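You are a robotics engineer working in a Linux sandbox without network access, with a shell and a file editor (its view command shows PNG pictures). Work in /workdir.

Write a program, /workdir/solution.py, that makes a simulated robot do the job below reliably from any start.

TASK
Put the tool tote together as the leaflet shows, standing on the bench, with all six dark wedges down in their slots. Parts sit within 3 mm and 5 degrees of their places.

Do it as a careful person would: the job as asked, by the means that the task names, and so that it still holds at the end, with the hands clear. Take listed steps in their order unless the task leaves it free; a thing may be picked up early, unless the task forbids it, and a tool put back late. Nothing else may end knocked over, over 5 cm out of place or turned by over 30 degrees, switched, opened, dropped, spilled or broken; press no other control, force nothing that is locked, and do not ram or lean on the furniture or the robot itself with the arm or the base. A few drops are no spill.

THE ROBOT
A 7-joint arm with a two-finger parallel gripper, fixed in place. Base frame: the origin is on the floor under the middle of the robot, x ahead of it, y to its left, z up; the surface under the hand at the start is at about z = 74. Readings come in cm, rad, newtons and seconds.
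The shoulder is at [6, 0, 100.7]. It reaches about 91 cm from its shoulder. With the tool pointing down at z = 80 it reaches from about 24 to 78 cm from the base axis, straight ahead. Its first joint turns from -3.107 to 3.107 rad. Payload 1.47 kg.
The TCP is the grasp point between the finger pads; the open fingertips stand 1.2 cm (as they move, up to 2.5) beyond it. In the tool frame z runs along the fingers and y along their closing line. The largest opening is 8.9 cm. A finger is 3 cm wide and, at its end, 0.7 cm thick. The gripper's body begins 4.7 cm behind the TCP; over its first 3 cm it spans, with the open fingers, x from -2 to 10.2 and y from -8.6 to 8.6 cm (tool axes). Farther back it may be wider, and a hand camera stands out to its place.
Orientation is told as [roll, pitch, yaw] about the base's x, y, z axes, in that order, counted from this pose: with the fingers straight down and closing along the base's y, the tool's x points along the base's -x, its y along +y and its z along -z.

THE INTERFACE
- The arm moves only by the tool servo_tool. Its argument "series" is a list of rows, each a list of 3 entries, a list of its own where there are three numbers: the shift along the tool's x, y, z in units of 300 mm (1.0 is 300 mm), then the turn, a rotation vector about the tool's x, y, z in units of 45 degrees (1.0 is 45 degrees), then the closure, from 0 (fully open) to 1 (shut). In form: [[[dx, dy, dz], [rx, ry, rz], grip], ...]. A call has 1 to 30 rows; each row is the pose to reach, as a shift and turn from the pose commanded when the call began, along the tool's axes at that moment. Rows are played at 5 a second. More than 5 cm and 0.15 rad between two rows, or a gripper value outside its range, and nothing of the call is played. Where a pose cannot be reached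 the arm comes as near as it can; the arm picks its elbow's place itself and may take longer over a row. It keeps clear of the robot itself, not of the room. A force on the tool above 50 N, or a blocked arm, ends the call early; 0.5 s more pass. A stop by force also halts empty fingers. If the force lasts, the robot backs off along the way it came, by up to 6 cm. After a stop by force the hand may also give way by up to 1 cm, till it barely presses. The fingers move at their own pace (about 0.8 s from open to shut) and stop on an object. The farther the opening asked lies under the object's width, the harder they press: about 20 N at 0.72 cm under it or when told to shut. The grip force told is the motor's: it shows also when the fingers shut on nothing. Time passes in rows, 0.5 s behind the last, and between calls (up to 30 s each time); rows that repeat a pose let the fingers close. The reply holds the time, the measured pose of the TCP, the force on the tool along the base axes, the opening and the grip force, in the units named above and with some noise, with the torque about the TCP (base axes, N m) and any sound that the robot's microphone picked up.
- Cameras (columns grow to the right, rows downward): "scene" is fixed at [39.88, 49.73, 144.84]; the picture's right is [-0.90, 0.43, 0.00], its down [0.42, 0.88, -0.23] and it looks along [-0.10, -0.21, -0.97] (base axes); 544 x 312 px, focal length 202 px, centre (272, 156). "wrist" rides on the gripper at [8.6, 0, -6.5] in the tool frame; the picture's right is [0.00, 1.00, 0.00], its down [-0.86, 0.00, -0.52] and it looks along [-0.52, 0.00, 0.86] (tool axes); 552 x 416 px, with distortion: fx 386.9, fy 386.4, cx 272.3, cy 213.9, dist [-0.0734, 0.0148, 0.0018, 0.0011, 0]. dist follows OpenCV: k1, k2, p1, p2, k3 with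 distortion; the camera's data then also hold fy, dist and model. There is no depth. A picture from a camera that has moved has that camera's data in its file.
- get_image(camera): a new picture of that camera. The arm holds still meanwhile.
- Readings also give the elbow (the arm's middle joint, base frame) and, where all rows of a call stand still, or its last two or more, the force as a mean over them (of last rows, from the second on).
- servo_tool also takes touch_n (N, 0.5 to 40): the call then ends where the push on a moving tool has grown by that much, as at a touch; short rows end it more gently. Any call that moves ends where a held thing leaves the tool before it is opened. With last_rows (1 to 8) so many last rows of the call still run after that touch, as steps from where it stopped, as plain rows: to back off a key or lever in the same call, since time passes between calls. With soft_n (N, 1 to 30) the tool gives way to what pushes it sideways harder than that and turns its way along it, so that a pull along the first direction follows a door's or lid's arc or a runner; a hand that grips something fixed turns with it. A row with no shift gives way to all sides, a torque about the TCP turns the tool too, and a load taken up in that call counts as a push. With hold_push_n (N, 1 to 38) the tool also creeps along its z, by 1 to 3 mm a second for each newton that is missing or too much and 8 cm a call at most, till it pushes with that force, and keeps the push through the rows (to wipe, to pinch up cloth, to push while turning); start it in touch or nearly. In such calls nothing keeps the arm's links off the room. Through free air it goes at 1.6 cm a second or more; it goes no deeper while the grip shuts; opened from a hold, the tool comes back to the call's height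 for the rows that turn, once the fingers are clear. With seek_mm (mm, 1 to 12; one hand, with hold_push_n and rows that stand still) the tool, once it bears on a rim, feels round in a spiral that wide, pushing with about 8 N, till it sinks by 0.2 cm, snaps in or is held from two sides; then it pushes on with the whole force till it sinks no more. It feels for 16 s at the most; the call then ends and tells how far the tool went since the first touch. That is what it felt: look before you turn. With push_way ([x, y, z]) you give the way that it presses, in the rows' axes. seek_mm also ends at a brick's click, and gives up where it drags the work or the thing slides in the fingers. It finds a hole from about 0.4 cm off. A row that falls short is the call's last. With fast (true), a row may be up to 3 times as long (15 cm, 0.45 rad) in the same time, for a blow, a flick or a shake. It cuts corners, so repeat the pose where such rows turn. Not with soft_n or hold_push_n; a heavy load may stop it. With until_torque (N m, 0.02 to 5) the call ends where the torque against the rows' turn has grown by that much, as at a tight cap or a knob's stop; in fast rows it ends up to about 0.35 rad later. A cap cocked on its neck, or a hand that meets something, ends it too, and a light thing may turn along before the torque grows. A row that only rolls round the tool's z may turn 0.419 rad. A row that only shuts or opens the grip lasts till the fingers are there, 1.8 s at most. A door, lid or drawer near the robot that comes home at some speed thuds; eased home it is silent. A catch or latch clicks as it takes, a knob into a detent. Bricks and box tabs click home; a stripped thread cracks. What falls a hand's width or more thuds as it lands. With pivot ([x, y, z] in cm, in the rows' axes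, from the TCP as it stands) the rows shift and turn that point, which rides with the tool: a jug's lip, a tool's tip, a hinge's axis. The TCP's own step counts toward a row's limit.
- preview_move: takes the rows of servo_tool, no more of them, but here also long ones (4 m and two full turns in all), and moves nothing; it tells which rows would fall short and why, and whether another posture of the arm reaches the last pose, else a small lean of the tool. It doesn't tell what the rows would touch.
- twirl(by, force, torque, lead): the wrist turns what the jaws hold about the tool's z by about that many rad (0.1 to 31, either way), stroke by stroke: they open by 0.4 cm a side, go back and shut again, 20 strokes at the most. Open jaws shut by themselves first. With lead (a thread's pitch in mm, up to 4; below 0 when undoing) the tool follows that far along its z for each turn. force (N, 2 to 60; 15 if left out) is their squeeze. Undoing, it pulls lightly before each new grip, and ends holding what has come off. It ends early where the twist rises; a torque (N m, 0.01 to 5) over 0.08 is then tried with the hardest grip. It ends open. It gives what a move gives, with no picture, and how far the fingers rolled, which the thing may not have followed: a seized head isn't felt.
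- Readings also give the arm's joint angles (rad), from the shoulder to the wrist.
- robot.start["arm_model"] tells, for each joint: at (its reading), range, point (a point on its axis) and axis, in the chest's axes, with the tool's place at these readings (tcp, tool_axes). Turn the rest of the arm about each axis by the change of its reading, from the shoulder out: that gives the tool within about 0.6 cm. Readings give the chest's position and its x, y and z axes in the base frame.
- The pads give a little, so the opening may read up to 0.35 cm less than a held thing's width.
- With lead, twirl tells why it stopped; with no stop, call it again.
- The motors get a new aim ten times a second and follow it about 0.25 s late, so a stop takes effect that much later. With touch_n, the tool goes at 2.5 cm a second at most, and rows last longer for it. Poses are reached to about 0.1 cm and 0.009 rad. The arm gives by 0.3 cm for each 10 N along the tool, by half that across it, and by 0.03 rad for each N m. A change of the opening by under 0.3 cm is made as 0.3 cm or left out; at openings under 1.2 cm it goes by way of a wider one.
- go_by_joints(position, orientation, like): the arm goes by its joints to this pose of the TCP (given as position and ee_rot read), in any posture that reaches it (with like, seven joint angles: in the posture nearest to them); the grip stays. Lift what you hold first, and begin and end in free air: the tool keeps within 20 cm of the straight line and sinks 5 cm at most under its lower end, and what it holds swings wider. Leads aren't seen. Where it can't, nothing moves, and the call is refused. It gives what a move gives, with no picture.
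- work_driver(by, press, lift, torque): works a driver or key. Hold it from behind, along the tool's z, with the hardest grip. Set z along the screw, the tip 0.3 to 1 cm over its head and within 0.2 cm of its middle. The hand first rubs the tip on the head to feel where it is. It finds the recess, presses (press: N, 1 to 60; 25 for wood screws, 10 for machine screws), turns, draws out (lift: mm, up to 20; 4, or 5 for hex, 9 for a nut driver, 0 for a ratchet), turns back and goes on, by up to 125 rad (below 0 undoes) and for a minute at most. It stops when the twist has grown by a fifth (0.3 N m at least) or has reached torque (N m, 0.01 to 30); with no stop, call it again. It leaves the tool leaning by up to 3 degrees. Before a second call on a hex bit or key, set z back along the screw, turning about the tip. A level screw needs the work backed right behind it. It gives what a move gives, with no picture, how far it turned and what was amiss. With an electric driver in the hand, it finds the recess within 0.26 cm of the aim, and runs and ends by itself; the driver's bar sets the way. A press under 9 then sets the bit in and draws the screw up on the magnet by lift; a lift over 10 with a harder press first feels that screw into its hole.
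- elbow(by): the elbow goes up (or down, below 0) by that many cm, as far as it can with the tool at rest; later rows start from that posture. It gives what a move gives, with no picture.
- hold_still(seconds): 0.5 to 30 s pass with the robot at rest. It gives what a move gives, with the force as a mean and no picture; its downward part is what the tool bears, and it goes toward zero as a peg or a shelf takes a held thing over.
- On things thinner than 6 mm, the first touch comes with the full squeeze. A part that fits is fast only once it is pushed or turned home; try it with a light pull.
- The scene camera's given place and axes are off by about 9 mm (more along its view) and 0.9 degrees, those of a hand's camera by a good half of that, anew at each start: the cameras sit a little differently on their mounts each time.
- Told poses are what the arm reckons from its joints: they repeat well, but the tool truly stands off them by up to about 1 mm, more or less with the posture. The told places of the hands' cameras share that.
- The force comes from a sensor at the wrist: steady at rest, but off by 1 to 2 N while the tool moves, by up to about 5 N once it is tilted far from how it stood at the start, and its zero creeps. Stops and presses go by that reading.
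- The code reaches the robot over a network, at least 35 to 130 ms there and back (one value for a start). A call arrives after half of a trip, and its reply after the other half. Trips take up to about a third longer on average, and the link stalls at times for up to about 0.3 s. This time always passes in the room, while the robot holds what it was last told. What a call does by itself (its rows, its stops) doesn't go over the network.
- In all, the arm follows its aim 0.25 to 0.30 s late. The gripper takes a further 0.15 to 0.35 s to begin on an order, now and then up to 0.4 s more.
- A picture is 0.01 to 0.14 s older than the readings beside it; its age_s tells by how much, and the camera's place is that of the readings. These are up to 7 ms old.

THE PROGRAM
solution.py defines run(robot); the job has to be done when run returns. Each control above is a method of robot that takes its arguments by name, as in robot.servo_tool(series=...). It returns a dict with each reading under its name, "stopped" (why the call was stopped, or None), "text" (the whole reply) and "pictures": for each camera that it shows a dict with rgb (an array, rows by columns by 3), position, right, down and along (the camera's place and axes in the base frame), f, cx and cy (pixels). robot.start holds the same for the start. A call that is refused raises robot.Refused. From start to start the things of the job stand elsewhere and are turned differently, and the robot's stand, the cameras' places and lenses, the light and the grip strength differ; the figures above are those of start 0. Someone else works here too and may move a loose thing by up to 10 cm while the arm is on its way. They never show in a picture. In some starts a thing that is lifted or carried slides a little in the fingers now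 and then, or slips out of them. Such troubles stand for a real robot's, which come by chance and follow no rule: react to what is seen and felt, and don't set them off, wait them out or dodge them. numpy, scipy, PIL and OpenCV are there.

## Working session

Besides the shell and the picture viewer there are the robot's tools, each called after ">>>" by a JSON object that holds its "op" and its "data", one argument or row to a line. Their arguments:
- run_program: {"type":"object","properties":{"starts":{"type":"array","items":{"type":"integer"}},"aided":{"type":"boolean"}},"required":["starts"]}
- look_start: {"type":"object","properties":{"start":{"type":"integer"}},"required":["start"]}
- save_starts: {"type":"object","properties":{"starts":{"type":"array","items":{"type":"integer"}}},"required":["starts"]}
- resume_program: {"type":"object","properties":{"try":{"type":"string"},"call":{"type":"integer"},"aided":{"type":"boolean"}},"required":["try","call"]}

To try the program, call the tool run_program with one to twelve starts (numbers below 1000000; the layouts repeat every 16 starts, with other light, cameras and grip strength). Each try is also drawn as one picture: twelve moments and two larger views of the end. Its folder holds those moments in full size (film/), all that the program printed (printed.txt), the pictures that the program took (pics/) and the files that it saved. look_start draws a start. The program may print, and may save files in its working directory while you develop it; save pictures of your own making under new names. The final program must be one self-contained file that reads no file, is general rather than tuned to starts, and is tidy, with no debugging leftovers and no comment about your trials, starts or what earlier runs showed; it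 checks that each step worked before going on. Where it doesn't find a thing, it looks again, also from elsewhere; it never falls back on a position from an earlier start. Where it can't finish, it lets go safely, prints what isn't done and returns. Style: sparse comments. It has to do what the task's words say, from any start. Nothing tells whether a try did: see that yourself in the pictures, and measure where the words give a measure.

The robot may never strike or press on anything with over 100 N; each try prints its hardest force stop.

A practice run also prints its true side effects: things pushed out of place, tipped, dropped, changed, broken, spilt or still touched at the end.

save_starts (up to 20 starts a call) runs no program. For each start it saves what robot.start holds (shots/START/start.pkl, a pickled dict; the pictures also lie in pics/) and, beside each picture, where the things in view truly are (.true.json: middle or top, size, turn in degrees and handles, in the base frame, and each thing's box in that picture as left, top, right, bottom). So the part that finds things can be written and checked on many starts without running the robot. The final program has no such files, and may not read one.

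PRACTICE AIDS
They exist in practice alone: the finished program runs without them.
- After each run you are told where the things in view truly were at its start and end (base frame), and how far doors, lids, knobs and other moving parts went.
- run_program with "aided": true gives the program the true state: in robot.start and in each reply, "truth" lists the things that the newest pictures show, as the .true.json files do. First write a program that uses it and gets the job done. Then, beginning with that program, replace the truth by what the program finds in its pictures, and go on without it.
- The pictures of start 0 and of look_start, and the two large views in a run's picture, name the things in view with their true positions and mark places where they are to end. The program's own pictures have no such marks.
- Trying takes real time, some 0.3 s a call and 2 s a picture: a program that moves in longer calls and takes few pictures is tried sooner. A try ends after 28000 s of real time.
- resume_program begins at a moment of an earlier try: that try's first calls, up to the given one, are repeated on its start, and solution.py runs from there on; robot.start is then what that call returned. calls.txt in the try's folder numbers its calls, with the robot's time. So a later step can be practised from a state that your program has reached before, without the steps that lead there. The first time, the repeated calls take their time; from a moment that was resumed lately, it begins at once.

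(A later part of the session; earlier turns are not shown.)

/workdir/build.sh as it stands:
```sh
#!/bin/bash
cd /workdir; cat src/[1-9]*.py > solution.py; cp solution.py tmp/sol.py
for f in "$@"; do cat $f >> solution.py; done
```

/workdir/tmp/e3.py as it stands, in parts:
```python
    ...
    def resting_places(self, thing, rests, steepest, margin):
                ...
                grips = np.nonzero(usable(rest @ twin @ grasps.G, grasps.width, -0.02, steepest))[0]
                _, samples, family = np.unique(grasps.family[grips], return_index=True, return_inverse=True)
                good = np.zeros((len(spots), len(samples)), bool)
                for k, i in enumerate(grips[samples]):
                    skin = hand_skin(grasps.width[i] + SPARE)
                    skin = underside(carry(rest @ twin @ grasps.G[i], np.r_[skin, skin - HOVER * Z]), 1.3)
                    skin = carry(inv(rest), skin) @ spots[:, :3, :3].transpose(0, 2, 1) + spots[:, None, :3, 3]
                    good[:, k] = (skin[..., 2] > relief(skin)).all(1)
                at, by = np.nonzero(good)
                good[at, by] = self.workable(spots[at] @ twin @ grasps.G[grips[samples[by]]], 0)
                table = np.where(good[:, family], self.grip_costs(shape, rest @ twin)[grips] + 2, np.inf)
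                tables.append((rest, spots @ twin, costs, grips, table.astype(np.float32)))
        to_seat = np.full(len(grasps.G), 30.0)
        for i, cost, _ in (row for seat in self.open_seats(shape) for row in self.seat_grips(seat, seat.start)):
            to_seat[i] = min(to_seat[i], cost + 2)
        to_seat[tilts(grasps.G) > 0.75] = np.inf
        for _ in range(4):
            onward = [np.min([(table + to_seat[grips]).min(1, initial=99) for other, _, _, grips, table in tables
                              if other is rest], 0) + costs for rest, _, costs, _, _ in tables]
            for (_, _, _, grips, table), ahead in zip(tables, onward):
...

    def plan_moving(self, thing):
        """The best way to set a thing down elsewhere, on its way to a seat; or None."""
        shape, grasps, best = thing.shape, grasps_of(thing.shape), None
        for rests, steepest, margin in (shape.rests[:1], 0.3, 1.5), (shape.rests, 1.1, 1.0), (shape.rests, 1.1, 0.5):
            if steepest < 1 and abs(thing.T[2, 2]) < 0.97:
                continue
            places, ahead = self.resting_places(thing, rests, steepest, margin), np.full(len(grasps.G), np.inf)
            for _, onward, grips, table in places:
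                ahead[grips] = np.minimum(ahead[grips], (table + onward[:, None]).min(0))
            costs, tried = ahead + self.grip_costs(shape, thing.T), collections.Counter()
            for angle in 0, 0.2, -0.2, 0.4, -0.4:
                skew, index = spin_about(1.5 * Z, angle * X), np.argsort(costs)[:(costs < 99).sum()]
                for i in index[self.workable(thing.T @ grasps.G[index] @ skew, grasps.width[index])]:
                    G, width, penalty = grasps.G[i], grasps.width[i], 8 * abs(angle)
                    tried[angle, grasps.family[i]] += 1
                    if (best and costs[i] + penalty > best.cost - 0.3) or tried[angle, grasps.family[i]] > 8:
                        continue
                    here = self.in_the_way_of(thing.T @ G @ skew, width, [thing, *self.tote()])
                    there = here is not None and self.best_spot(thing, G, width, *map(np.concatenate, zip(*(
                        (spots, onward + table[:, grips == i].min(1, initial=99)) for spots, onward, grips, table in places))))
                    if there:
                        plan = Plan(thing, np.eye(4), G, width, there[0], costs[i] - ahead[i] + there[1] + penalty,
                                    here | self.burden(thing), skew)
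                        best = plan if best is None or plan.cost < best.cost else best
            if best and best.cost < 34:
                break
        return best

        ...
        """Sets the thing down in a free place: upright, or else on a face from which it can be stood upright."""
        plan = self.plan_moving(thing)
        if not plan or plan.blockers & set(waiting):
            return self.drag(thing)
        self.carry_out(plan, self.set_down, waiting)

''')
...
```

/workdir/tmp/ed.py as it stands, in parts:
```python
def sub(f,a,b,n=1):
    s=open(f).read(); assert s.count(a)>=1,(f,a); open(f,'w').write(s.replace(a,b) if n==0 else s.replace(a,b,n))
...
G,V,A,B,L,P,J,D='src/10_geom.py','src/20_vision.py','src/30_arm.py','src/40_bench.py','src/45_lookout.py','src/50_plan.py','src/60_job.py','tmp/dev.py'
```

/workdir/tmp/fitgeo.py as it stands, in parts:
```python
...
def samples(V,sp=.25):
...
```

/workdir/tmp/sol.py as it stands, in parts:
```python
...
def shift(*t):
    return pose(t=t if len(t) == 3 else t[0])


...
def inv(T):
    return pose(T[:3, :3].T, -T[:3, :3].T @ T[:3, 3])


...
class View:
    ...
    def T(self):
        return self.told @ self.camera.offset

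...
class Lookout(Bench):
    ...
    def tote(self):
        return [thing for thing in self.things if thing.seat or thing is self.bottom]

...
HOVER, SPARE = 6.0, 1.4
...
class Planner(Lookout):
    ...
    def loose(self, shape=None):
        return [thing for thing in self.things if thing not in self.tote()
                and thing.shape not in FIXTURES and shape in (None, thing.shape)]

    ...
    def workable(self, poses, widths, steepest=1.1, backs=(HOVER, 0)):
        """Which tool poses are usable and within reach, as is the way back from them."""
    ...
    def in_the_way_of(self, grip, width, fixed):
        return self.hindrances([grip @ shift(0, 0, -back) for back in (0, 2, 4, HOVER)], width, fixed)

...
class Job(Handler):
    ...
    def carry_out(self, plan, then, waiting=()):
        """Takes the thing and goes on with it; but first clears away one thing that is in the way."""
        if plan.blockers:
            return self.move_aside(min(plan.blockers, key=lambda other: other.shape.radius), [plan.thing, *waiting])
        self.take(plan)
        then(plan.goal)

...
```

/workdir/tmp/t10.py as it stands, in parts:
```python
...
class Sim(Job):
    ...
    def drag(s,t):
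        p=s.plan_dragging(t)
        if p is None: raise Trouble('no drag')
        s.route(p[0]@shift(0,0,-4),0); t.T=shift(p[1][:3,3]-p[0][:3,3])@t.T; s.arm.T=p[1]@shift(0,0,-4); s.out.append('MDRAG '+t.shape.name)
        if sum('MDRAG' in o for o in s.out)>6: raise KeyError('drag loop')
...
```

```bash
cd /workdir && cat src/45_lookout.py; cat tmp/t10.py; cat tmp/t11.py; cat tmp/dev.py
```

```text
# ---------------------------------------------------------------- finding things

STOCK = {BOTTOM: 1, LEAFLET: 1, END: 2, SIDE: 2, STAND: 1, HANDLE: 1, DIVIDER: 2, WEDGE: 6}
# Spots to look at (ahead of the bottom and to its left), with the view's azimuth and slant.
FIRST_TOUR = [(12, -12, -0.8, 0.8), (12, -36, -1.0, 0.55), (-2, -40, -1.9, 0.1), (-10, -26, -2.4, 0.32),
              (0, 0, -1.9, 0.55), (-8, 0, 3.1, 0.1), (0, 0, 1.9, 0.55), (-12, 28, 2.4, 0.32), (0, 34, 1.6, 0.1),
              (10, 28, 1.0, 0.55), (10, 10, 0.8, 0.8)]
SECOND_TOUR = [(-22, 30, 2.4, 0.55), (-24, -5, 3.1, 0.32), (-14, -45, -1.9, 0.55), (5, -52, -1.2, 0.55)]
THIRD_TOUR = [(24, -30, -0.6, 0.55), (22, 0, 0.4, 0.32), (20, 25, 0.8, 0.55), (-5, 42, 1.6, 0.55), (0, 0, 2.4, 0.1)]

# How far things may be from where they are thought to be: three shifts and three turns.
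AT_REST = np.array([0.1, 0.1, 0.005, 0.0003, 0.0003, 0.02])
AS_A_WHOLE = np.array([0.3, 0.3, 0.03, 0.0007, 0.0007, 0.03])
IN_PLAY = np.array([0.02, 0.02, 0.002, 0.0002, 0.001, 0.003])
IN_HAND = np.array([0.05, 0.02, 0.03, 0.003, 0.005, 0.003])
SLID = np.array([1.5, 0.02, 1.5, 0.003, 0.4, 0.003])
ANYHOW = np.array([0.3, 0.3, 0.3, 0.05, 0.05, 0.05])
NEAR = (6, 6, 5, 4, 3, 2, 2)


def levelled(T, z):
    return shift(*T[:2, 3], z) @ spin(heading(T[:3, 0]) * Z)


def between_pads(hold, before):
    """The new hold, freed of those changes that the pads do not allow."""
    off = hold @ inv(before)
    return shift(off[:3, 3] * [1, 0, 1]) @ spin(rotvec(off) * Y) @ before


def best_of(fits):
    return max(fits, key=lambda fit: fit.merit)


class Lookout(Bench):
    """Finds the things on the bench and keeps track of them."""

    def rough_bottom(self):
        view = View(self.arm.robot.get_image(camera='scene')['pictures']['scene'], Camera())
        grid = floor_grid((15, -60), (90, 80), 0.7)
        uv, framed = view.project(at_height(grid, self.level))
        near = np.abs(norm(grid - self.arm.shoulder[:2]) - 54) < 26
        view.camera.bench = bench_colour(sample(view.colour, uv)[framed & near])
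        evidence = evidence_for(BOTTOM, [view], [], grid, self.level)
        T = template_peaks(BOTTOM, BOTTOM.rests[0], evidence, grid, near, 1)[0][1]
        return self.facing(shift(0, 0, self.level) @ T)

    def facing(self, T):
        """The bottom's pose, turned so that x points away from the robot."""
        away = T[:2, 1] @ (T[:3, 3] - self.arm.shoulder)[:2] > 0
        return T @ spin((QUARTER if away else -QUARTER) * Z)

    def tour(self, frame, stops):
        return [view for u, v, azimuth, slant in stops
                for view in self.view(carry(frame, [u, v, 0]), 42, heading(frame[:, 0]) + azimuth, slant)]

    def find_bottom(self, frame, views):
        grid = carry(frame, at_height(floor_grid((-15, -30), (15, 30), 1.0), 0))
        colours = [sample(view.colour, uv)[framed] for view in views for uv, framed in [view.project(grid)]]
        self.arm.camera.bench = bench_colour(np.concatenate(colours))
        for fit in search(BOTTOM, views, [], frame[:3, 3], 35, BOTTOM.rests):
            bottom = Thing(BOTTOM, fit.T)
            self.arm.camera.offset = np.eye(4)
            rise = calibrate(self.arm.camera, [bottom], views, WIDE)
            if Fit([bottom], views, [], spans=(2, 2)).score > 0.55:
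                self.level += rise
                return bottom
        self.arm.camera.offset = np.eye(4)

    def hunt(self, shape, views, find):
        """The pose of one more thing of this shape among the fits that find(views) gives, or None.

        Doubtful finds get a closer look.
        """
        for k in range(4):
            fits = find(views)
            top = max((fit.score for fit in fits), default=0)
            if top < (0.35 if k < 3 else 0.55):
                return None
            fit = best_of(fit for fit in fits if fit.score > top - 0.08)
            if k == 3 or (fit.score > 0.72 and fit.count > 8 * shape.radius + 40):
                return fit.T
            middle = carry(fit.T, shape.middle)
            views += self.view(middle, 36, heading(middle - self.arm.shoulder) + (1.6, -1.6, 0)[k], 0.2)

    def take_stock(self, frame, views, any_way_up):
        spot = carry(frame, (0, -5, 0))
        for shape, number in STOCK.items():
            rests = shape.rests if any_way_up else shape.rests[:1]
            while len(self.of(shape)) < number:
                T = leaflet_pose(views, frame) if shape is LEAFLET else self.hunt(
                    shape, views, lambda views: search(shape, views, self.things, spot, 62, rests))
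                if T is None:
                    break
                self.things.append(Thing(shape, T))
        return len(self.things) == sum(STOCK.values())

    def survey(self):
        arm, bottom, views = self.arm, None, []
        self.floor = 27
        arm.move(shift(0, 0, max(0, self.level + 33 - arm.T[2, 3])) @ arm.T, 2)
        for _ in range(3):
            frame = self.rough_bottom()
            outward = unit((frame[:3, 3] - arm.shoulder) * [1, 1, 0])
            arm.by_joints(shift(*(arm.shoulder + 42 * outward)[:2], self.level + 35)
                          @ spin((heading(outward) - 0.9) * Z) @ DOWN)
            self.set_outline(carry(frame, box(-14, 14, -30, 28, 0, 0)), frame[:, 0])
            views += self.tour(frame, FIRST_TOUR)
            bottom = self.find_bottom(frame, views)
            if bottom:
                break
        else:
            raise Trouble('the bottom is not to be seen')
        self.bottom, self.things = bottom, [bottom]
        frame = self.facing(bottom.T)
        for later, stops in enumerate(([], SECOND_TOUR, THIRD_TOUR)):
            views += self.tour(frame, stops)
            if self.take_stock(frame, views, later == 2):
                break
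        parts = [thing for thing in self.things if thing.shape is not LEAFLET]
        self.level += calibrate(arm.camera, parts, views, (4, 3, 2, 2))
        self.set_outline(self.corners(), frame[:, 0])
        self.floor = 0

    def corners(self):
        return np.concatenate([thing.corners for thing in self.things])

    def find_missing(self):
        frame, self.floor = self.facing(self.bottom.T), 18
        views = self.tour(frame, THIRD_TOUR + SECOND_TOUR[::-1] + FIRST_TOUR)
        self.take_stock(frame, views, False) or self.take_stock(frame, views, True)
        self.widen_fence(self.corners())
        self.floor = 0

    def tote(self):
        return [thing for thing in self.things if thing.seat or thing is self.bottom]

    def move_tote(self, move):
        for thing in self.tote():
            thing.T = rigid(move @ thing.T)

    def refit(self, things, views, close, far):
        """Fits things near where they were, and farther off if they are not seen there."""
        fit = Fit(things, views, self.things, close, spans=NEAR)
        if fit.score < 0.65 and fit.count > 8:
            wide = Fit(things, views, self.things, far, spans=WIDE)
            if wide.score > max(fit.score + 0.12, 0.5) and wide.total > 1.1 * fit.total:
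                return wide
        return fit

    def track_held(self, view):
        """Follows the held thing, which may have slid between the pads."""
        thing, pads = self.held, view.tool @ shift(0, 0, 1.5)
        thing.T = view.tool @ self.first_hold
        fit, *slid = (Fit([thing], [view], self.things, spread, pads, spans)
                      for spread, spans in ((IN_HAND, NEAR), (np.maximum(IN_HAND, SLID / 5), NEAR), (SLID, WIDE)))
        if max(other.score for other in [fit, *slid]) < 0.5:
            slid += [Fit([thing], [view], self.things, SLID, pads, WIDE, pads @ shift(x, 0, z) @ spin(turn * Y) @ inv(pads))
                     for x, z, turn in itertools.product((0, -0.7, 0.7), (0, 0.9), (0, -0.15, 0.15, -0.35, 0.35))]
        slid = best_of(slid)
        if slid.score > max(fit.score + 0.1, 0.5) and slid.total > 1.15 * fit.total:
            fit, self.first_hold = slid, between_pads(inv(view.tool) @ slid.T, self.first_hold)
        if fit.score > 0.35:
            self.hold = inv(view.tool) @ fit.T
            if norm(carry(fit.T, thing.shape.hull) - thing.corners).max() > 0.25:
                self.first_hold = between_pads(self.hold, self.first_hold)
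        thing.T = view.tool @ self.hold

    def lean_ends(self, angle):
        for end in self.tote():
            if end.shape is END:
                upright = levelled(end.T, self.bottom.T[2, 3])
                end.T = spin_about(upright[:3, 3], angle * self.bottom.T[:3, 1]) @ upright

    def track_tote(self, views):
        """Follows the tote as a whole, then each part in its play. The bar can make the ends lean."""
        bottom, fits = self.bottom, {}
        self.move_tote(levelled(bottom.T, self.level) @ inv(bottom.T))
        for lean in (0, 0.022, -0.022, 0.045, -0.045) if len(self.tote()) > 10 else (0,):
            self.lean_ends(lean)
            fits[lean] = self.refit(self.tote(), views, AS_A_WHOLE, ON_BENCH)
            if fits[0].score > 0.75 or fits[0].count < 50:
                break
        lean = max(fits, key=lambda lean: fits[lean].merit)
        fit = fits[lean]
        self.lean_ends(lean)
        if fit.count > 50 and fit.score > 0.45:
            self.move_tote(fit.move)
            for thing in self.tote():
                fit = Fit([thing], views, self.things, IN_PLAY, thing.T, (4, 3, 2, 2))
                if fit.count > 25 and fit.score > 0.5:
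                    thing.T = fit.T
        elif fit.count > 150 and fit.score < 0.35:
            bottom.lost = True

    def review(self, views):
        """Brings all that the pictures show up to date."""
        self.track_tote(views)
        for thing in self.things:
            if thing not in [self.held, *self.tote()] and thing.shape is not LEAFLET and not thing.lost:
                at_rest = abs(thing.corners[:, 2].min() - self.level) < 0.5 and any(
                    np.abs((rest @ twin)[2, :3] - thing.T[2, :3]).max() < 0.02
                    for rest in thing.shape.rests for twin in thing.shape.twins)
                fit = self.refit([thing], views, *((AT_REST, ON_BENCH) if at_rest else (ANYHOW / 5, ANYHOW)))
                if fit.count > 15 and fit.score > 0.6:
                    thing.T = fit.T
                elif fit.count > 25 + 3 * thing.shape.radius and fit.score < 0.3:
                    thing.lost = True

    def look(self):
        view = self.arm.picture()
        if self.held:
            self.track_held(view)
        self.review([view])
        return view

    def candidates(self, shape, guesses, spot, radius, views):
        """Fits of the shape at some guessed poses, on the bench round a spot, and failing these, anywhere near it."""
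        others = [other for other in self.things if not other.lost]

        def fitted(poses):
            fits = (Fit([Thing(shape, T)], views, others, ANYHOW, shift(carry(T, shape.middle)), WIDE) for T in poses)
            return [fit for fit in fits if fit.count > 20 and carry(fit.T, shape.hull)[:, 2].min() > self.level - 0.3
                    and all(overlap(shape, fit.T, other) < 0.25 for other in others)]

        fits = search(shape, views, others, spot, radius, shape.rests) + fitted(guesses)
        if shape is not BOTTOM and radius < 30 and all(fit.score < 0.75 for fit in fits):
            poses = tumbled_poses(shape, views, others, spot, min(radius, 18))
            flips = [spin_about(shape.middle, np.pi * axis) for axis in (X, Y, Z) if len(shape.twins) < 4]
            fits += fitted(poses + [T @ flip for T in poses[:1] for flip in flips])
        return fits

    def find_again(self, thing, guesses):
        """Looks for a lost thing in ever wider circles. Returns the pictures."""
        spot, views = np.r_[thing.middle[:2], self.level], []
        azimuth, frame = heading(spot - self.arm.shoulder), self.facing(self.bottom.T)
        guesses, self.floor = [T for T in [thing.T, *guesses] if norm(T[:3, 3] - spot) < 30], 18
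        try:
            for radius, turns in ((15, (1.5, -1.5, 0)), (28, (2.4, -2.4, 0.7)), (70, ())):
                for turn in turns:
                    views += self.view(spot + 2 * Z, 34 if radius < 20 else 44, azimuth + turn, 0.45)
                if not turns:
                    views += self.tour(frame, FIRST_TOUR + SECOND_TOUR)
                T = self.hunt(thing.shape, views, functools.partial(self.candidates, thing.shape, guesses, spot, radius))
                if T is not None:
                    break
            else:
                raise Trouble(f'a {thing.shape.name} is not to be seen')
        finally:
            self.floor = 0
        if thing is self.bottom:
            self.move_tote(max((T @ twin @ inv(thing.T) for twin in BOTTOM.twins), key=np.trace))
        else:
            thing.T = T
        thing.lost = False
        self.widen_fence(thing.corners)
        return views
# offline planning on the true layouts
from sol import *
from lay import layout
import pickle,sys,time
LE={2:(70.5,60.1,-51),4:(61.1,57.5,-38),8:(77.5,49.4,-40),9:(77.9,-10.4,-91),12:(55.6,58.6,-37),0:(64.6,62.8,-50),1:(76.8,57.9,-48)}
class Rb: pass
import sol
OUT=[]
def _pr(m):
    OUT[0].append('!'+m[14:])
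    if sum(o[0]=='!' for o in OUT[0])>3: raise KeyError('troubles')
sol.print=_pr
class Sim(Job):
    def inspect(s): pass
    def free_hand(s):
        if s.held: s.out.append('(held)'); s.held=None
    def look(s): pass
    def push(s,seat,t):
        T=s.pushing_pose(seat,3.8); s.out.append('push t%.1f'%tilts(T)); t.T=s.place_of(seat); seat.thing,t.seat=t,seat
    def take(s,p):
        s.p=p; p.thing.T=p.thing.T@p.twin; s.route(p.thing.T@p.grip@shift(0,0,-HOVER),p.width+SPARE); s.arm.T=p.thing.T@p.grip; s.width=p.width; s.held,s.hold,s.width=p.thing,inv(p.G),p.width
    def set_down(s,T):
        s.route(shift(1.2*Z)@T@inv(s.hold),s.width)
        s.out.append('MOVE %s t%.1f>%.1f%s'%(s.held.shape.name[:3],tilts(s.arm.T),tilts(T@inv(s.hold)),'' if abs(T[2,2])>.99 else ' '+'xyz'[np.abs(T[2,:3]).argmax()])); s.held.T=T; s.held=None; s.arm.T=T@inv(s.hold)@shift(0,0,-HOVER)
        if sum('MOVE' in o for o in s.out[-8:])==8: raise KeyError('loop')
    def drag(s,t):
        p=s.plan_dragging(t)
        if p is None: raise Trouble('no drag')
        s.route(p[0]@shift(0,0,-4),0); t.T=shift(p[1][:3,3]-p[0][:3,3])@t.T; s.arm.T=p[1]@shift(0,0,-4); s.out.append('MDRAG '+t.shape.name)
        if sum('MDRAG' in o for o in s.out)>6: raise KeyError('drag loop')
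    def slide(s,T): s.out.append('SLIDE %s %.2f'%((inv(s.bottom.T)@T)[:2,3].round(1),rotvec(inv(s.bottom.T)@T)[2])); s.bottom.T=T; s.held=None
    def insert(s,seat,until):
        if not s.engaged(seat,s.held.T): s.route(s.approach(seat)@inv(s.hold),s.width)
        until=0 if seat.shape is WEDGE else until; t=s.held
        t.T=s.place_of(seat,until); s.out.append('%s%s%s'%(seat.shape.name[:3],' t%.1f'%tilts(t.T@s.p.G) if tilts(t.T@s.p.G)>.01 and seat.step!=1 else '',' %.1f'%until if until else '')); s.held=None
        s.arm.T=t.T@inv(s.hold)@shift(0,0,-HOVER)
        if until==0: seat.thing,t.seat=t,seat
def make(k):
    r=Rb(); r.start=pickle.load(open(f'shots/{k}/start.pkl','rb')); j=Sim(r); j.things=layout(k); j.bottom=j.of(BOTTOM)[0]; j.out=[]; OUT[:]=[j.out]
    if k in LE and not j.of(LEAFLET): j.things.append(Thing(LEAFLET,shift(*LE[k][:2],74)@spin(np.radians(LE[k][2])*Z)))
    j.arm.T=shift(42,10,109)@spin(-0.9*Z)@DOWN; j.set_outline(np.concatenate([carry(t.T,t.shape.hull) for t in j.things]),j.facing(j.bottom.T)[:,0]); return j
if __name__=='__main__':
  for k in map(int,sys.argv[1:]):
    j=make(k); t0=time.time()
    try: j.assemble()
    except (Trouble,KeyError) as e: j.out.append('FAIL %s'%e)
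    print(k,round(time.time()-t0),'; '.join(j.out),flush=True)
# offline: a part lands on a random face near its way to the tote
from t10 import *
import copy
class Done(Exception): pass
def trial(k,step,seed):
    rng=np.random.default_rng(seed); j=make(k); ins=j.insert; st={}
    def insert(seat,until):
        if seat.step==step and 't' not in st:
            t=st['t']=j.held; j.held=None; j.out.clear(); sh=t.shape; a,b=t.middle,j.place_of(seat)[:3,3]
            r=rng.integers(1,len(sh.rests)-(sh in (SIDE,DIVIDER,HANDLE)))
            for _ in range(500):
                p=a+(b-a)*rng.random()**.6+rng.normal(0,4,3); T=shift(p[0],p[1],j.level)@spin(rng.random()*6.28*Z)@sh.rests[r]
                if all(o is t or sh.gap(o.shape,inv(T)@o.T,1)>0.05 for o in j.things): break
            else: raise KeyError
            t.T=T; j.widen_fence(t.corners); j.arm.T=j.approach(seat)@inv(j.hold)@shift(0,0,-8)
            st['d']='%s r%d gap %.1f dist %.0f'%(sh.name,r,min(sh.gap(o.shape,inv(T)@o.T,9) for o in j.tote()),norm((t.middle-j.arm.shoulder)[:2])); return
        if 't' in st and j.held is st['t']: raise Done
        ins(seat,until)
    j.insert=insert; t0=time.time(); res='FAIL'
    try: j.assemble()
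    except Done: res='ok'
    except (Trouble,KeyError) as e: pass
    print(k,seed,st.get('d'),res,round(time.time()-t0),'; '.join(o for o in j.out if o[0] in 'M!')[:150],flush=True)
if __name__=='__main__':
    for s in range(int(sys.argv[1]),int(sys.argv[2])): trial(s*7%16,[0,1,2,3,4,5,1][s%7],s)


# ======== dev wrapper
import pickle, os, time, traceback
RESUME = None
STOP_AFTER = None
MAX_TROUBLE = 2
#DEVCONF
class _R:
    def __init__(s, robot): s.robot, s.start, s.n, s.Refused = robot, robot.start, 0, robot.Refused
    def __getattr__(s, name):
        f = getattr(s.robot, name)
        def g(**k):
            s.n += 1
            o = f(**k)
            if name != 'get_image' and (o['stopped'] or 'out of reach' in o['text'] or 'sound' in o['text'].lower()):
                _log('  !', name, o['stopped'], [l for l in o['text'].split('\n') if 'reach' in l or 'ound' in l])
            return o
        return g
_LOG = []
_S = {'job': None, 'pic': 0, 'r': None}
def _log(*a):
    with open('log.txt', 'a') as f: f.write('%4d %s\n' % (_S['r'].n, ' '.join(str(x) for x in a).replace('np.float64', '')))
def _r(v, n=2): return np.round(v, n).tolist()
SH = {s.name: s for s in (BOTTOM, END, SIDE, DIVIDER, HANDLE, WEDGE, STAND, LEAFLET)}
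class _P(pickle.Pickler):
    def persistent_id(s, o): return o.name if isinstance(o, Shape) else 'robot' if isinstance(o, _R) else None
class _U(pickle.Unpickler):
    def persistent_load(s, i): return _S['r'] if i == 'robot' else SH[i]
    def find_class(s, m, n): return globals()[n] if n in ('Job', 'Arm', 'Thing', 'Seat', 'Camera', 'View', 'Plan') else super().find_class(m, n)
def _state(o): return {k: v for k, v in o.__dict__.items()}
def _save(name):
    j = _S['job']; d = _state(j); a = _state(j.arm); a['reply'] = {k: v for k, v in a['reply'].items() if k != 'pictures'}
    a['camera'] = _state(a['camera']); d['arm'] = a
    objs = j.things + [s for st in j.steps for s in st]
    class P(_P):
        def persistent_id(s, o):
            if isinstance(o, (Thing, Seat)): return 'obj%d' % objs.index(o)
            return _P.persistent_id(s, o)
    P(open(name, 'wb')).dump((d, [_state(o) for o in objs]))
def _load(name, n_things=16):
    objs = {}
    class U(_U):
        def persistent_load(s, i):
            if i.startswith('obj'): return objs.setdefault(int(i[3:]), object.__new__(Thing))
            return _U.persistent_load(s, i)
    d, states = U(open(name, 'rb')).load()
    for k, st in enumerate(states):
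        o = objs.setdefault(k, object.__new__(Thing)); o.__dict__.update(st)
        if 'gates' in st: o.__class__ = Seat
    j = object.__new__(Job); a = object.__new__(Arm); a.__dict__.update(d['arm']); c = Camera(); c.__dict__.update(a.camera); a.camera = c
    j.__dict__.update(d); j.arm = a
    if not hasattr(j, 'dice'):
        j.dice, j.unrest, j.fallen = np.random.default_rng(0), 0, False; j.set_outline(np.c_[j.outline, j.outline[:, 0] * 0 + 74], j.facing(j.bottom.T)[:, 0])
    for s, new in zip(sum(j.steps, []), sum(leaflet_steps(), [])):
        for k in 'short', 'rise', 'stance', 'misses': setattr(s, k, getattr(new, k))
    return j
def _overlay(j, v):
    im = cv2.resize(v.image[..., ::-1].astype(np.uint8), None, fx=2, fy=2, interpolation=cv2.INTER_CUBIC)
    for t in j.things:
        for p in (v.project(carry(t.T, t.shape.edges[v.visible(t, j.things)]))[0] * 2 + .5).round().astype(int):
            im[p[1]:p[1] + 2, p[0]:p[0] + 2] = (0, 0, 255) if t.lost else (255, 0, 255) if t is j.held else (255, 255, 0) if t in j.tote() else (0, 255, 0)
    return im
def _wrap(cls, name, before=None, after=None):
    old = getattr(cls, name)
    def f(self, *a, **k):
        if before: before(self, *a, **k)
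        o = old(self, *a, **k)
        if after: after(self, o, *a, **k)
        return o
    setattr(cls, name, f)
def _after_look(j, v):
    n = _S['r'].n
    cv2.imwrite('L%04d.jpg' % n, _overlay(j, v), [1, 85]); _save('K%04d.pkl' % n)
    msg = ''
    if j.held:
        f = Fit([j.held], [v], j.things, IN_HAND / 100, v.tool, (2, 2)); h = j.hold @ _S.get('hold0', np.eye(4))
        msg = 'held %.2f/%d d%s r%s' % (f.score, f.count, _r(h[:3, 3]), _r(rotvec(h), 3))
        s = _S.get('seat')
        if s:
            left = j.depth_left(s, j.held.T); w = j.place_of(s, left); leads = [-14 * s.way + 0.8 * Z] if s.shape is HANDLE else s.leads
            msg += ' left %.2f miss %s rot %s' % (left, _r((carry(j.held.T, leads) - carry(w, leads)) @ j.bottom.T[:3, :3] * 10, 1), _r(rotvec(j.held.T @ inv(w)) @ j.bottom.T[:3, :3], 3))
    s = j.steps[4][0]
    for t in j.loose(HANDLE):
        if t is not j.held and len(j.tote()) > 10 and j.engaged(s, t.T): msg += ' bar left %.2f' % j.depth_left(s, t.T)
    f = Fit(j.tote(), [v], j.things, IN_PLAY / 100, None, (2, 2))
    _log('look', msg, 'tote %.2f/%d' % (f.score, f.count), _r(j.bottom.T[:3, 3]), [_r(rotvec(t.T @ inv(j.bottom.T @ t.seat.T)) @ j.bottom.T[:3, 1], 3) for t in j.tote() if t.shape is END and len(j.tote()) > 10] or '', [t.shape.name for t in j.things if t.lost] or '')
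def _before_next(j):
    seats = j.open_seats()
    _S['seat'] = None; _save('S%04d.pkl' % _S['r'].n)
    done = sum(bool(s.thing) for st in j.steps for s in st)
    _log('== next', seats[0].shape.name, 'done', done, 'clock', j.arm.reply.get('clock'), 'cpu', round(time.process_time()))
    if STOP_AFTER is not None and done >= STOP_AFTER: raise SystemExit
def _before_take(j, p):
    _S['hold0'] = p.G
    _log('take', p.thing.shape.name, _r(p.thing.middle, 1), 'G', _r(p.G[:3, 3]), 'tilt', _r(tilts(p.thing.T @ p.twin @ p.grip)), 'w', p.width, 'goal', _r(p.goal if np.ndim(p.goal) == 0 else p.goal[:3, 3], 1))
_wrap(Lookout, 'look', None, _after_look)
_wrap(Job, 'do_next', _before_next)
def _before_free(j):
    if _S.get('troubles', 0) > MAX_TROUBLE: raise SystemExit
_wrap(Job, 'free_hand', _before_free)
_wrap(Job, 'take', _before_take, lambda j, o, p: _log('  opening', j.arm.opening))
_wrap(Job, 'insert', lambda j, s, u: _S.update(seat=s))
_wrap(Job, 'align', lambda j, s, g: _log('align', g, s.misses))
_wrap(Job, 'creep', lambda j, *a: _S.update(n0=_S['r'].n, F=[]), lambda j, o, *a: _log('  creep', o, 'steps', _S['r'].n - _S['n0'] - 1, 'of', _r(a[1]), 'F', [_r(-f @ a[0], 1) for f, g in _S['F']]))
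_wrap(Arm, 'follow', None, lambda a, o, *x, **k: _S.setdefault('F', []).append((a.felt, np.array(a.reply['ft_force']))))
_wrap(Job, 'check', None, lambda j, o, s, t, *a: _log('check', bool(s.thing), t.lost, _r((inv(j.bottom.T @ s.T) @ t.T)[:3, 3]), _r(rotvec(inv(j.bottom.T @ s.T) @ t.T), 3)))
_wrap(Job, 'push', lambda j, s, b: _log('push', _r(j.depth_left(s, b.T))))
_wrap(Job, 'withdraw', lambda j, *a: _log('withdraw'))
_wrap(Lookout, 'candidates', None, lambda j, o, *a: _log('  cand', [(_r(f.score), int(f.count), _r(carry(f.T, a[0].middle), 1), _r(f.T[2, :3], 1)) for f in sorted(o, key=lambda f: -f.score)[:3]], 'cpu', round(time.process_time())))
_wrap(Job, 'press', lambda j, *a: _log('press'))
_wrap(Job, 'set_down', lambda j, *a: _log('set_down'))
_wrap(Job, 'feed', lambda j, s, l: _log('feed', _r(l)))
_wrap(Arm, 'force', None, lambda a, o: _S.get('seat') and _S['seat'].shape is HANDLE and _log('  force', _r(o @ _S['job'].bottom.T[:3, :3]), _r(np.array(a.reply['wrist_torque']) @ _S['job'].bottom.T[:3, :3])))
_wrap(Job, 'advance', lambda j, s, l: _log('advance', _r(l)))
_wrap(Job, 'inspect', lambda j: _log('inspect'), lambda j, o: _log('  inspected', len(j.tote())))
_wrap(Lookout, 'find_again', lambda j, t, g: _log('find', t.shape.name, _r(t.middle, 1)), lambda j, o, t, g: _log('  found', _r(t.middle, 1), 'up', _r(t.T[2, :3])))
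_wrap(Lookout, 'survey', None, lambda j, o: _log('survey', len(j.things), 'level', _r(j.level), 'cam', _r(j.arm.camera.offset[:3, 3])))
_oi = Trouble.__init__
Trouble.__init__ = lambda s, m: (_log('TROUBLE', m), _oi(s, m), _S.update(troubles=_S.get('troubles', 0) + (3 if 'not to be seen' in m else 1)))[1]
_run = run
def run(robot):
    r = _S['r'] = _R(robot)
    try:
        if RESUME:
            r.n = int(RESUME[-8:-4]); j = _S['job'] = _load(RESUME); j.assemble(); j.stand_clear()
        else:
            _wrap(Job, '__init__', None, lambda j, o, rb: _S.update(job=j)); _run(r)
    except SystemExit: pass
    except Exception: _log(traceback.format_exc()); print(traceback.format_exc()[-400:])
    j = _S['job']; print('seated', sum(bool(s.thing) for st in j.steps for s in st), 'cpu', round(time.process_time()))
```

```bash
cd /workdir && export OMP_NUM_THREADS=1 && ./build.sh && (python3 tmp/t10.py 0 1 2 3 4 5 6 7 > tmp/o1.txt 2>&1 & python3 tmp/t10.py 8 9 10 11 12 13 14 15 > tmp/o2.txt 2>&1; wait); cat tmp/o1.txt tmp/o2.txt
```

```text
0 182 MOVE div t0.0>0.0; MOVE han t0.8>0.8 x; end; end t0.3; wed; wed; wed; wed; sid; sid; div; div; MOVE han t0.0>0.0 x; MOVE han t0.0>0.0 x; MOVE han t0.0>0.0 x; MOVE han t0.0>0.0 x; MOVE han t0.0>0.0 x; MOVE han t0.0>0.0 x; MOVE han t0.0>0.0 x; MOVE han t0.0>0.0 x; FAIL 'loop'
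1 77 MOVE end t0.3>0.3; MOVE wed t0.1>0.1; MOVE wed t0.0>0.0; MOVE wed t0.1>0.1; end; MOVE han t0.3>0.3; end; wed; wed; wed; wed; sid; sid; div; MOVE div t0.3>0.3; div; han 20.8; han 4.6; han 3.0; push t0.0; wed; wed
2 8 SLIDE [0. 0.] 0.20; !no clear way.; !no clear way.; !no clear way.; !no clear way.; FAIL 'troubles'
3 34 MOVE div t0.0>0.0; MOVE han t0.3>0.3; end; MOVE wed t0.0>0.0; MOVE wed t0.0>0.0; end; wed; wed; wed; wed; sid; sid; div; div; han 20.8; han 4.6; han 3.0; push t0.0; wed; wed
4 46 SLIDE [ 1.5 -1.5] 0.00; MOVE han t0.3>0.3; MOVE wed t0.0>0.0; MOVE wed t0.0>0.0; MOVE wed t0.0>0.0; end; end; wed; wed; wed; wed; sid; sid; div; div; han 20.8; han 4.6; han 3.0; push t0.0; wed; wed
5 43 MOVE han t0.3>0.3; MOVE wed t0.0>0.0; MOVE wed t0.0>0.0; MOVE wed t0.0>0.0; end; MOVE wed t0.3>0.3; end; wed; wed; wed; wed; sid; sid; div; div; han 20.8; han 4.6; han 3.0; push t0.0; wed; wed
6 36 MOVE div t0.0>0.0; MOVE han t0.3>0.3; MOVE wed t0.3>0.3; MOVE wed t0.0>0.0; end; MOVE wed t0.0>0.0; end; wed; wed; wed; wed; sid; sid; div; MOVE div t0.3>0.3; div; han 20.8; han 4.6; han 3.0; push t0.0; wed; wed
7 13 MOVE sid t0.0>0.0; MOVE div t0.0>0.0; MOVE wed t0.0>0.0; MOVE wed t0.0>0.0; end; end t0.3; wed; wed; wed; wed; sid; MOVE sid t0.3>0.3; sid; div; div; han 20.8; han 4.6; han 3.0; push t0.0; wed; wed
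8 51 MOVE end t0.0>0.0; SLIDE [0. 0.] 0.30; !no clear way.; end; end t0.3; wed; wed; wed; wed; sid; sid; div; div; han 20.8; han 4.6; han 3.0; push t0.0; wed; wed
9 42 SLIDE [0. 0.] -0.20; MOVE han t0.3>0.3; end; MDRAG divider; MOVE div t0.0>0.0; end; wed; wed; wed; wed; sid; sid; div; div; han 20.8; han 4.6; han 3.0; push t0.0; wed; wed
10 34 MOVE han t0.3>0.3; MOVE wed t0.0>0.0; end; end; wed; wed; wed; wed; sid; MOVE sid t0.3>0.3; sid; div; MOVE div t0.5>0.3; div; han 20.8; han 4.6; han 3.0; push t0.0; wed; wed
11 38 MOVE han t0.3>0.3; MOVE wed t0.0>0.0; end; end; wed; wed; wed; wed; sid; sid; div; MOVE div t0.3>0.3; div; han 20.8; han 4.6; han 3.0; push t0.0; wed; wed
12 9 MOVE han t0.3>0.3; end; end; wed; wed; wed; wed; sid; sid; div; div; han 20.8; han 4.6; han 3.0; push t0.0; wed; wed
13 16 MOVE han t0.3>0.3; MOVE wed t0.0>0.0; MOVE wed t0.0>0.0; MOVE wed t0.1>0.1; end; end; wed; wed; wed; wed; sid; sid; div; MOVE div t0.3>0.3; div; han 20.8; han 4.6; han 3.0; push t0.0; wed; wed
14 47 MOVE han t0.3>0.3; MOVE wed t0.5>0.3; MOVE wed t0.0>0.0; MOVE wed t0.0>0.0; end; end; wed; wed; wed; wed; sid; sid; div; div; han 20.8; han 4.6; han 3.0; push t0.0; wed; wed
15 32 MOVE han t0.3>0.3; MOVE wed t0.0>0.0; end; end; wed; wed; wed; wed; sid; sid; MOVE div t0.5>0.3; div; MOVE div t0.3>0.3; div; han 20.8; han 4.6; han 3.0; push t0.0; wed; wed
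```

```bash
cd /workdir && cat tmp/ed.py tmp/lay.py tmp/t17.py; diff <(sed -n '/def workable/,/def hindr/p' tmp/src_bak4/50_plan.py) <(sed -n '/def workable/,/def hindr/p' src/50_plan.py); grep -n "LOWEST" tmp/src_bak4/30_arm.py
```

```text
def sub(f,a,b,n=1):
    s=open(f).read(); assert s.count(a)>=1,(f,a); open(f,'w').write(s.replace(a,b) if n==0 else s.replace(a,b,n))
def between(f,a,b,new):
    s=open(f).read(); i=s.index(a); k=s.index(b,i) if b else len(s); open(f,'w').write(s[:i]+new+s[k:])
G,V,A,B,L,P,J,D='src/10_geom.py','src/20_vision.py','src/30_arm.py','src/40_bench.py','src/45_lookout.py','src/50_plan.py','src/60_job.py','tmp/dev.py'
from sol import *
import json
KIND={'tote bottom':BOTTOM,'tote end':END,'grooved side':SIDE,'tote divider':DIVIDER,'handle bar':HANDLE,'tusk wedge':WEDGE,'key stand':STAND,'leaflet':LEAFLET}
def layout(s):
    best=max((json.load(open(f'shots/{k}/pics/000_scene.true.json'))['things'] for k in [s]+[k for k in range(100,120) if k%16==s]),key=len)
    return [Thing(KIND[t['name']],shift(*t['centre'][:2],74)@spin(np.radians(t['yaw'])*Z)) for t in best]
if __name__=='__main__':
    ims=[]
    for s in range(16):
        im=np.full((480,480,3),255,np.uint8); f=lambda p:np.c_[340-p[:,1]*3.8-(100 if s in(6,9) else 0),440-p[:,0]*4*.95].round().astype(np.int32)
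        for r in (30,72): cv2.circle(im,tuple(f(np.array([[6,0.]]))[0]),int(r*3.8),(200,200,200),1)
        for t in layout(s):
            c={'beech':(100,170,230),'cherry':(40,60,170),'pine':(60,200,200),'walnut':(0,0,0),'deal':(0,160,0),'grey':(220,220,220)}[t.shape.tone]
            for b in carry(t.T,t.shape.blocks): cv2.fillConvexPoly(im,cv2.convexHull(f(b)),c)
            if t.shape in(END,SIDE): cv2.line(im,*map(tuple,f(carry(t.T,[[0,0,0],[3,0,0] if t.shape is END else [0,3,0]]))),(255,0,0),1)
        cv2.putText(im,str(s),(5,25),0,.8,(0,0,0),2); ims.append(im)
    cv2.imwrite('tmp/v.png',np.vstack([np.hstack(ims[i:i+4]) for i in range(0,16,4)]))
# draw low ways
from t10 import *
ims=[]
def run(k):
    j=make(k); old=j.low_way; oroute=j.route
    def lw(goal,op):
        t0=time.time(); w=old(goal,op); j._w=w; j._t=time.time()-t0; return w
    def route(goal,op):
        j._w='none'; a,d=oroute(goal,op)
        if j.held and not isinstance(j._w,str):
            used=j._w is not None and len(a)+len(d)==len(j._w) and (a+d)[0] is j._w[0]
            P=a+d; hs=[carry(T@j.hold,j.held.shape.hull)[:,2].min()-j.level for T in P]
            print('  ',j.held.shape.name,'low' if used else 'OLD' if j._w else 'NONE',len(a),len(d),'h mean %.1f max %.1f'%(np.mean(hs),max(hs)),'room %.1f'%min(j.room(T,op) for T in P[3:-3] or P),'%.1fs'%j._t)
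            im=np.full((300,300,3),255,np.uint8); f=lambda p:np.int32(np.c_[(85-p[:,1])*2.1,(110-p[:,0])*2.6])
            f=lambda p:np.int32(np.c_[150-(p[:,1]-j.bottom.T[1,3])*3,150-(p[:,0]-j.bottom.T[0,3])*3])
            cv2.polylines(im,[f(j.outline)],True,(200,200,200))
            for t in j.things:
                if t is not j.held: cv2.fillConvexPoly(im,cv2.convexHull(f(t.corners)),(60,120,180) if t in j.tote() else (150,150,150))
            for T,h in zip(P,hs): cv2.polylines(im,[cv2.convexHull(f(carry(T@j.hold,j.held.shape.hull)))],True,(0,int(max(0,200-h*14)),int(min(255,h*18))))
            cv2.putText(im,'%d %s %s'%(k,j.held.shape.name,'' if used else 'OLD'),(3,14),0,.5,0); ims.append(im)
        return a,d
    j.low_way=lw; j.route=route; j.assemble(); print(k,'; '.join(j.out))
for k in map(int,sys.argv[1:]): run(k)
ims=ims[:20]; ims+=[ims[0]*0]*(-len(ims)%5); cv2.imwrite('tmp/v.png',np.vstack([np.hstack(ims[i:i+5]) for i in range(0,len(ims),5)]))
6c6,9
<                 good[good] = self.arm.solve(poses[good] @ shift(0, 0, -back))[1]
---
>                 q, reached = self.arm.solve(poses[good] @ shift(0, 0, -back))
>                 links = self.arm.links(q)
>                 clear = (links[..., 2] > np.maximum(self.skyline(links), self.level + 9)).all(1)
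>                 good[good] = reached & (clear | (tilts(poses[good]) < 0.35))
6:LOWEST, HIGHEST = np.array([[-1.5, -1.3, -1, 0.6, -1.4, 0.2, -2.65], [2.0, 1.5, 1, 3.08, 1.4, 2.7, 2.65]])
63:            q = np.clip(q, LOWEST, HIGHEST)
```

```bash
cd /workdir && export OMP_NUM_THREADS=1 && mkdir -p /tmp/old && cat tmp/src_bak4/[1-9]*.py > /tmp/old/sol.py && cp tmp/lay.py /tmp/old/ && sed -e '/def drag/,/drag loop/d' tmp/t10.py > /tmp/old/t10.py && (python3 /tmp/old/t10.py 0 1 2 3 4 5 6 7 > tmp/o1.txt 2>&1 & python3 /tmp/old/t10.py 8 9 10 11 12 13 14 15 > tmp/o2.txt 2>&1; wait); cat tmp/o1.txt tmp/o2.txt | sed 's/; wed; wed; wed; wed;/;/; s/han 20.8; han 4.6; han 3.0; push t0.0; wed; wed/ok/'; python3 tmp/lay.py
```

```text
0 33 MOVE div t0.0>0.0; MOVE han t0.0>0.0; end; end t0.3; sid; sid; div; div; ok
1 15 MOVE end t0.3>0.3; MOVE wed t0.1>0.1; MOVE wed t0.0>0.0; MOVE wed t0.0>0.0; end; MOVE han t0.0>0.0; end; sid; sid; div; MOVE div t0.3>0.3; div; ok
2 11 SLIDE [-1.5 -0. ] 0.20; MOVE han t0.0>0.0; MOVE wed t0.0>0.0; MOVE wed t0.0>0.0; end; MOVE wed t0.0>0.0; end; sid; MOVE sid t0.3>0.3; sid; div; MOVE div t0.0>0.0; div; han 20.8; han 5.8; han 3.0; push t0.0; wed; wed
3 9 MOVE div t0.0>0.0; MOVE han t0.2>0.0; end; MOVE wed t0.0>0.0; MOVE wed t0.0>0.0; end; sid; sid; div; div; ok
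4 9 SLIDE [ 1.5 -1.5] 0.00; MOVE han t0.0>0.0; MOVE wed t0.0>0.0; MOVE wed t0.0>0.0; MOVE wed t0.0>0.0; end; end; sid; sid; div; div; ok t0.3
5 9 MOVE han t0.2>0.0; MOVE wed t0.0>0.0; MOVE wed t0.0>0.0; MOVE wed t0.0>0.0; end; MOVE wed t0.3>0.3; end; sid; sid; div; div; ok
6 12 MOVE div t0.0>0.0; MOVE han t0.0>0.0; MOVE wed t0.3>0.3; MOVE wed t0.0>0.0; end; MOVE wed t0.0>0.0; end; sid; sid; div; MOVE div t0.3>0.3; div; ok
7 7 MOVE sid t0.0>0.0; MOVE div t0.0>0.0; MOVE wed t0.0>0.0; MOVE wed t0.0>0.0; end; end t0.3; sid; MOVE sid t0.3>0.3; sid; div; div; ok
8 34 MOVE end t0.0>0.0; SLIDE [0. 0.] 0.30; MOVE han t0.0>0.0; end; end t0.3; sid; sid; div; div; han 20.8; han 7.3; han 4.6; han 3.0; push t0.0; wed; wed
9 11 SLIDE [0. 0.] -0.20; MOVE han t0.0>0.0; end; MOVE end t0.0>0.0; MOVE div t0.0>0.0; end; sid; sid; div; div; ok
10 14 MOVE han t0.0>0.0; MOVE wed t0.0>0.0; end; end; sid; MOVE sid t0.3>0.3; sid; div; MOVE div t0.5>0.3; div; ok
11 6 MOVE han t0.0>0.0; MOVE wed t0.0>0.0; end; end; sid; sid; div; MOVE div t0.3>0.3; div; ok
12 7 MOVE han t0.0>0.0; end; end; sid; sid; div; div; ok
13 8 MOVE han t0.0>0.0; MOVE wed t0.0>0.0; MOVE wed t0.0>0.0; MOVE wed t0.0>0.0; end; end; sid; sid; div; MOVE div t0.3>0.3; div; ok
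14 10 MOVE han t0.0>0.0; MOVE wed t0.0>0.0; MOVE wed t0.0>0.0; MOVE wed t0.0>0.0; end; end; sid; sid; div; div; ok
15 8 MOVE han t0.0>0.0; MOVE wed t0.0>0.0; end; end t0.3; sid; sid; MOVE div t0.5>0.3; div; MOVE div t0.5>0.5; div; okTraceback (most recent call last):
  File "/workdir/tmp/lay.py", line 13, in <module>
    c={'beech':(100,170,230),'cherry':(40,60,170),'pine':(60,200,200),'walnut':(0,0,0),'deal':(0,160,0),'grey':(220,220,220)}[t.shape.tone]
      ~~~~~~~~~~~~~~~~~~~~~~~~~~~~~~~~~~~~~~~~~~~~~~~~~~~~~~~~~~~~~~~~~~~~~~~~~~~~~~~~~~~~~~~~~~~~~~~~~~~~~~~~~~~~~~~~~~~~~~~^^^^^^^^^^^^^^
KeyError: 'paper'
```

```bash
cd /workdir && export OMP_NUM_THREADS=1 && cat > tmp/e4.py <<'EOF'
exec(open('tmp/ed.py').read())
sub(P,"""                at, by = np.nonzero(good)
                good[at, by] = self.workable(spots[at] @ twin @ grasps.G[grips[samples[by]]], 0)
""","""                at, by = np.nonzero(good)
                tried = grips[samples[by]]
                good[at, by] = self.workable(spots[at] @ twin @ grasps.G[tried], grasps.width[tried])
""")
sub(P,'''    def plan_moving(self, thing):
        """The best way to set a thing down elsewhere, on its way to a seat; or None."""''','''    def plan_moving(self, thing, staying):
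        """The best way to set a thing down elsewhere, on its way to a seat, while some others stay; or None."""''')
sub(P,"here = self.in_the_way_of(thing.T @ G @ skew, width, [thing, *self.tote()])","here = self.in_the_way_of(thing.T @ G @ skew, width, [thing, *staying, *self.tote()])")
sub(J,'''        plan = self.plan_moving(thing)
        if not plan or plan.blockers & set(waiting):
            return self.drag(thing)
        self.carry_out(plan, self.set_down, waiting)
''','''        plan = self.plan_moving(thing, waiting)
        for other in set(waiting) & set(self.loose()) - {self.entered}:
            plan = plan or self.plan_moving(other, self.loose())
        if not plan or plan.blockers & set(waiting):
            return self.drag(thing)
        self.carry_out(plan, self.set_down, waiting)
''')
sub('tmp/t10.py',"s.bottom.T=T; s.held=None","s.bottom.T=T; s.held=None; s.arm.T=T@inv(s.hold)@shift(0,0,-HOVER)")
sub('tmp/lay.py',"'grey'","'paper'")
EOF
python3 tmp/e4.py && ./build.sh && (python3 tmp/t10.py 0 1 2 3 4 5 6 7 > tmp/o1.txt 2>&1 & python3 tmp/t10.py 8 9 10 11 12 13 14 15 > tmp/o2.txt 2>&1; wait); cat tmp/o1.txt tmp/o2.txt | sed 's/; wed; wed; wed; wed;/;/; s/han 20.8; han 4.6; han 3.0; push t0.0; wed; wed/ok/'; python3 tmp/lay.py
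```

```text
0 45 MOVE div t0.0>0.0; MOVE han t0.0>0.0; end; end t0.3; sid; sid; div; div; ok
1 21 MOVE end t0.3>0.3; MOVE wed t0.1>0.1; MOVE wed t0.0>0.0; MOVE wed t0.1>0.1; end; MOVE han t0.0>0.0; end; sid; sid; div; MOVE div t0.3>0.3; div; ok
2 23 SLIDE [0. 0.] 0.20; MOVE han t0.0>0.0; end; MOVE wed t0.0>0.0; end; sid; MOVE sid t0.3>0.3; sid; div; MOVE div t0.0>0.0; div; han 20.8; han 7.3; han 4.6; han 3.0; push t0.0; wed; wed
3 11 MOVE div t0.0>0.0; MOVE han t0.2>0.0; end; MOVE wed t0.0>0.0; MOVE wed t0.0>0.0; end; sid; sid; div; div; ok
4 13 SLIDE [ 1.5 -1.5] 0.00; MOVE han t0.0>0.0; MOVE wed t0.0>0.0; MOVE wed t0.0>0.0; MOVE wed t0.0>0.0; end; end; sid; sid; div; div; ok
5 13 MOVE han t0.0>0.0; MOVE wed t0.0>0.0; MOVE wed t0.0>0.0; MOVE wed t0.0>0.0; end; MOVE wed t0.0>0.0; end; sid; sid; div; div; ok
6 16 MOVE div t0.0>0.0; MOVE han t0.0>0.0; MOVE wed t0.3>0.3; MOVE wed t0.0>0.0; end; MOVE wed t0.0>0.0; end; sid; sid; div; MOVE div t0.3>0.3; div; ok
7 14 MOVE sid t0.0>0.0; MOVE div t0.0>0.0; MOVE wed t0.0>0.0; MOVE wed t0.0>0.0; end; end t0.3; sid; MOVE sid t0.3>0.3; sid; div; div; ok
8 41 MOVE end t0.0>0.0; SLIDE [0. 0.] 0.30; MOVE han t0.0>0.0; end; end t0.3; sid; sid; div; div; han 20.8; han 7.3; han 4.6; han 3.0; push t0.0; wed; wed
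9 12 SLIDE [0. 0.] -0.20; MOVE han t0.0>0.0; end; MOVE div t0.3>0.3; end; sid; sid; div; div; ok
10 16 MOVE han t0.0>0.0; MOVE wed t0.0>0.0; end; end; sid; MOVE sid t0.3>0.3; sid; div; MOVE div t0.5>0.3; div; ok
11 12 MOVE han t0.0>0.0; MOVE wed t0.0>0.0; end; end; sid; sid; div; MOVE div t0.3>0.3; div; ok
12 11 MOVE han t0.0>0.0; end; end; sid; sid; div; div; ok
13 14 MOVE han t0.0>0.0; MOVE wed t0.0>0.0; MOVE wed t0.0>0.0; MOVE wed t0.1>0.1; end; end; sid; sid; div; MOVE div t0.3>0.3; div; ok
14 16 MOVE han t0.0>0.0; MOVE wed t0.5>0.3; MOVE wed t0.0>0.0; MOVE wed t0.0>0.0; end; end; sid; sid; div; div; ok
15 19 MOVE han t0.0>0.0; MOVE wed t0.0>0.0; end; end; sid; sid; MOVE div t0.5>0.3; div; MOVE div t0.3>0.3; div; ok
```

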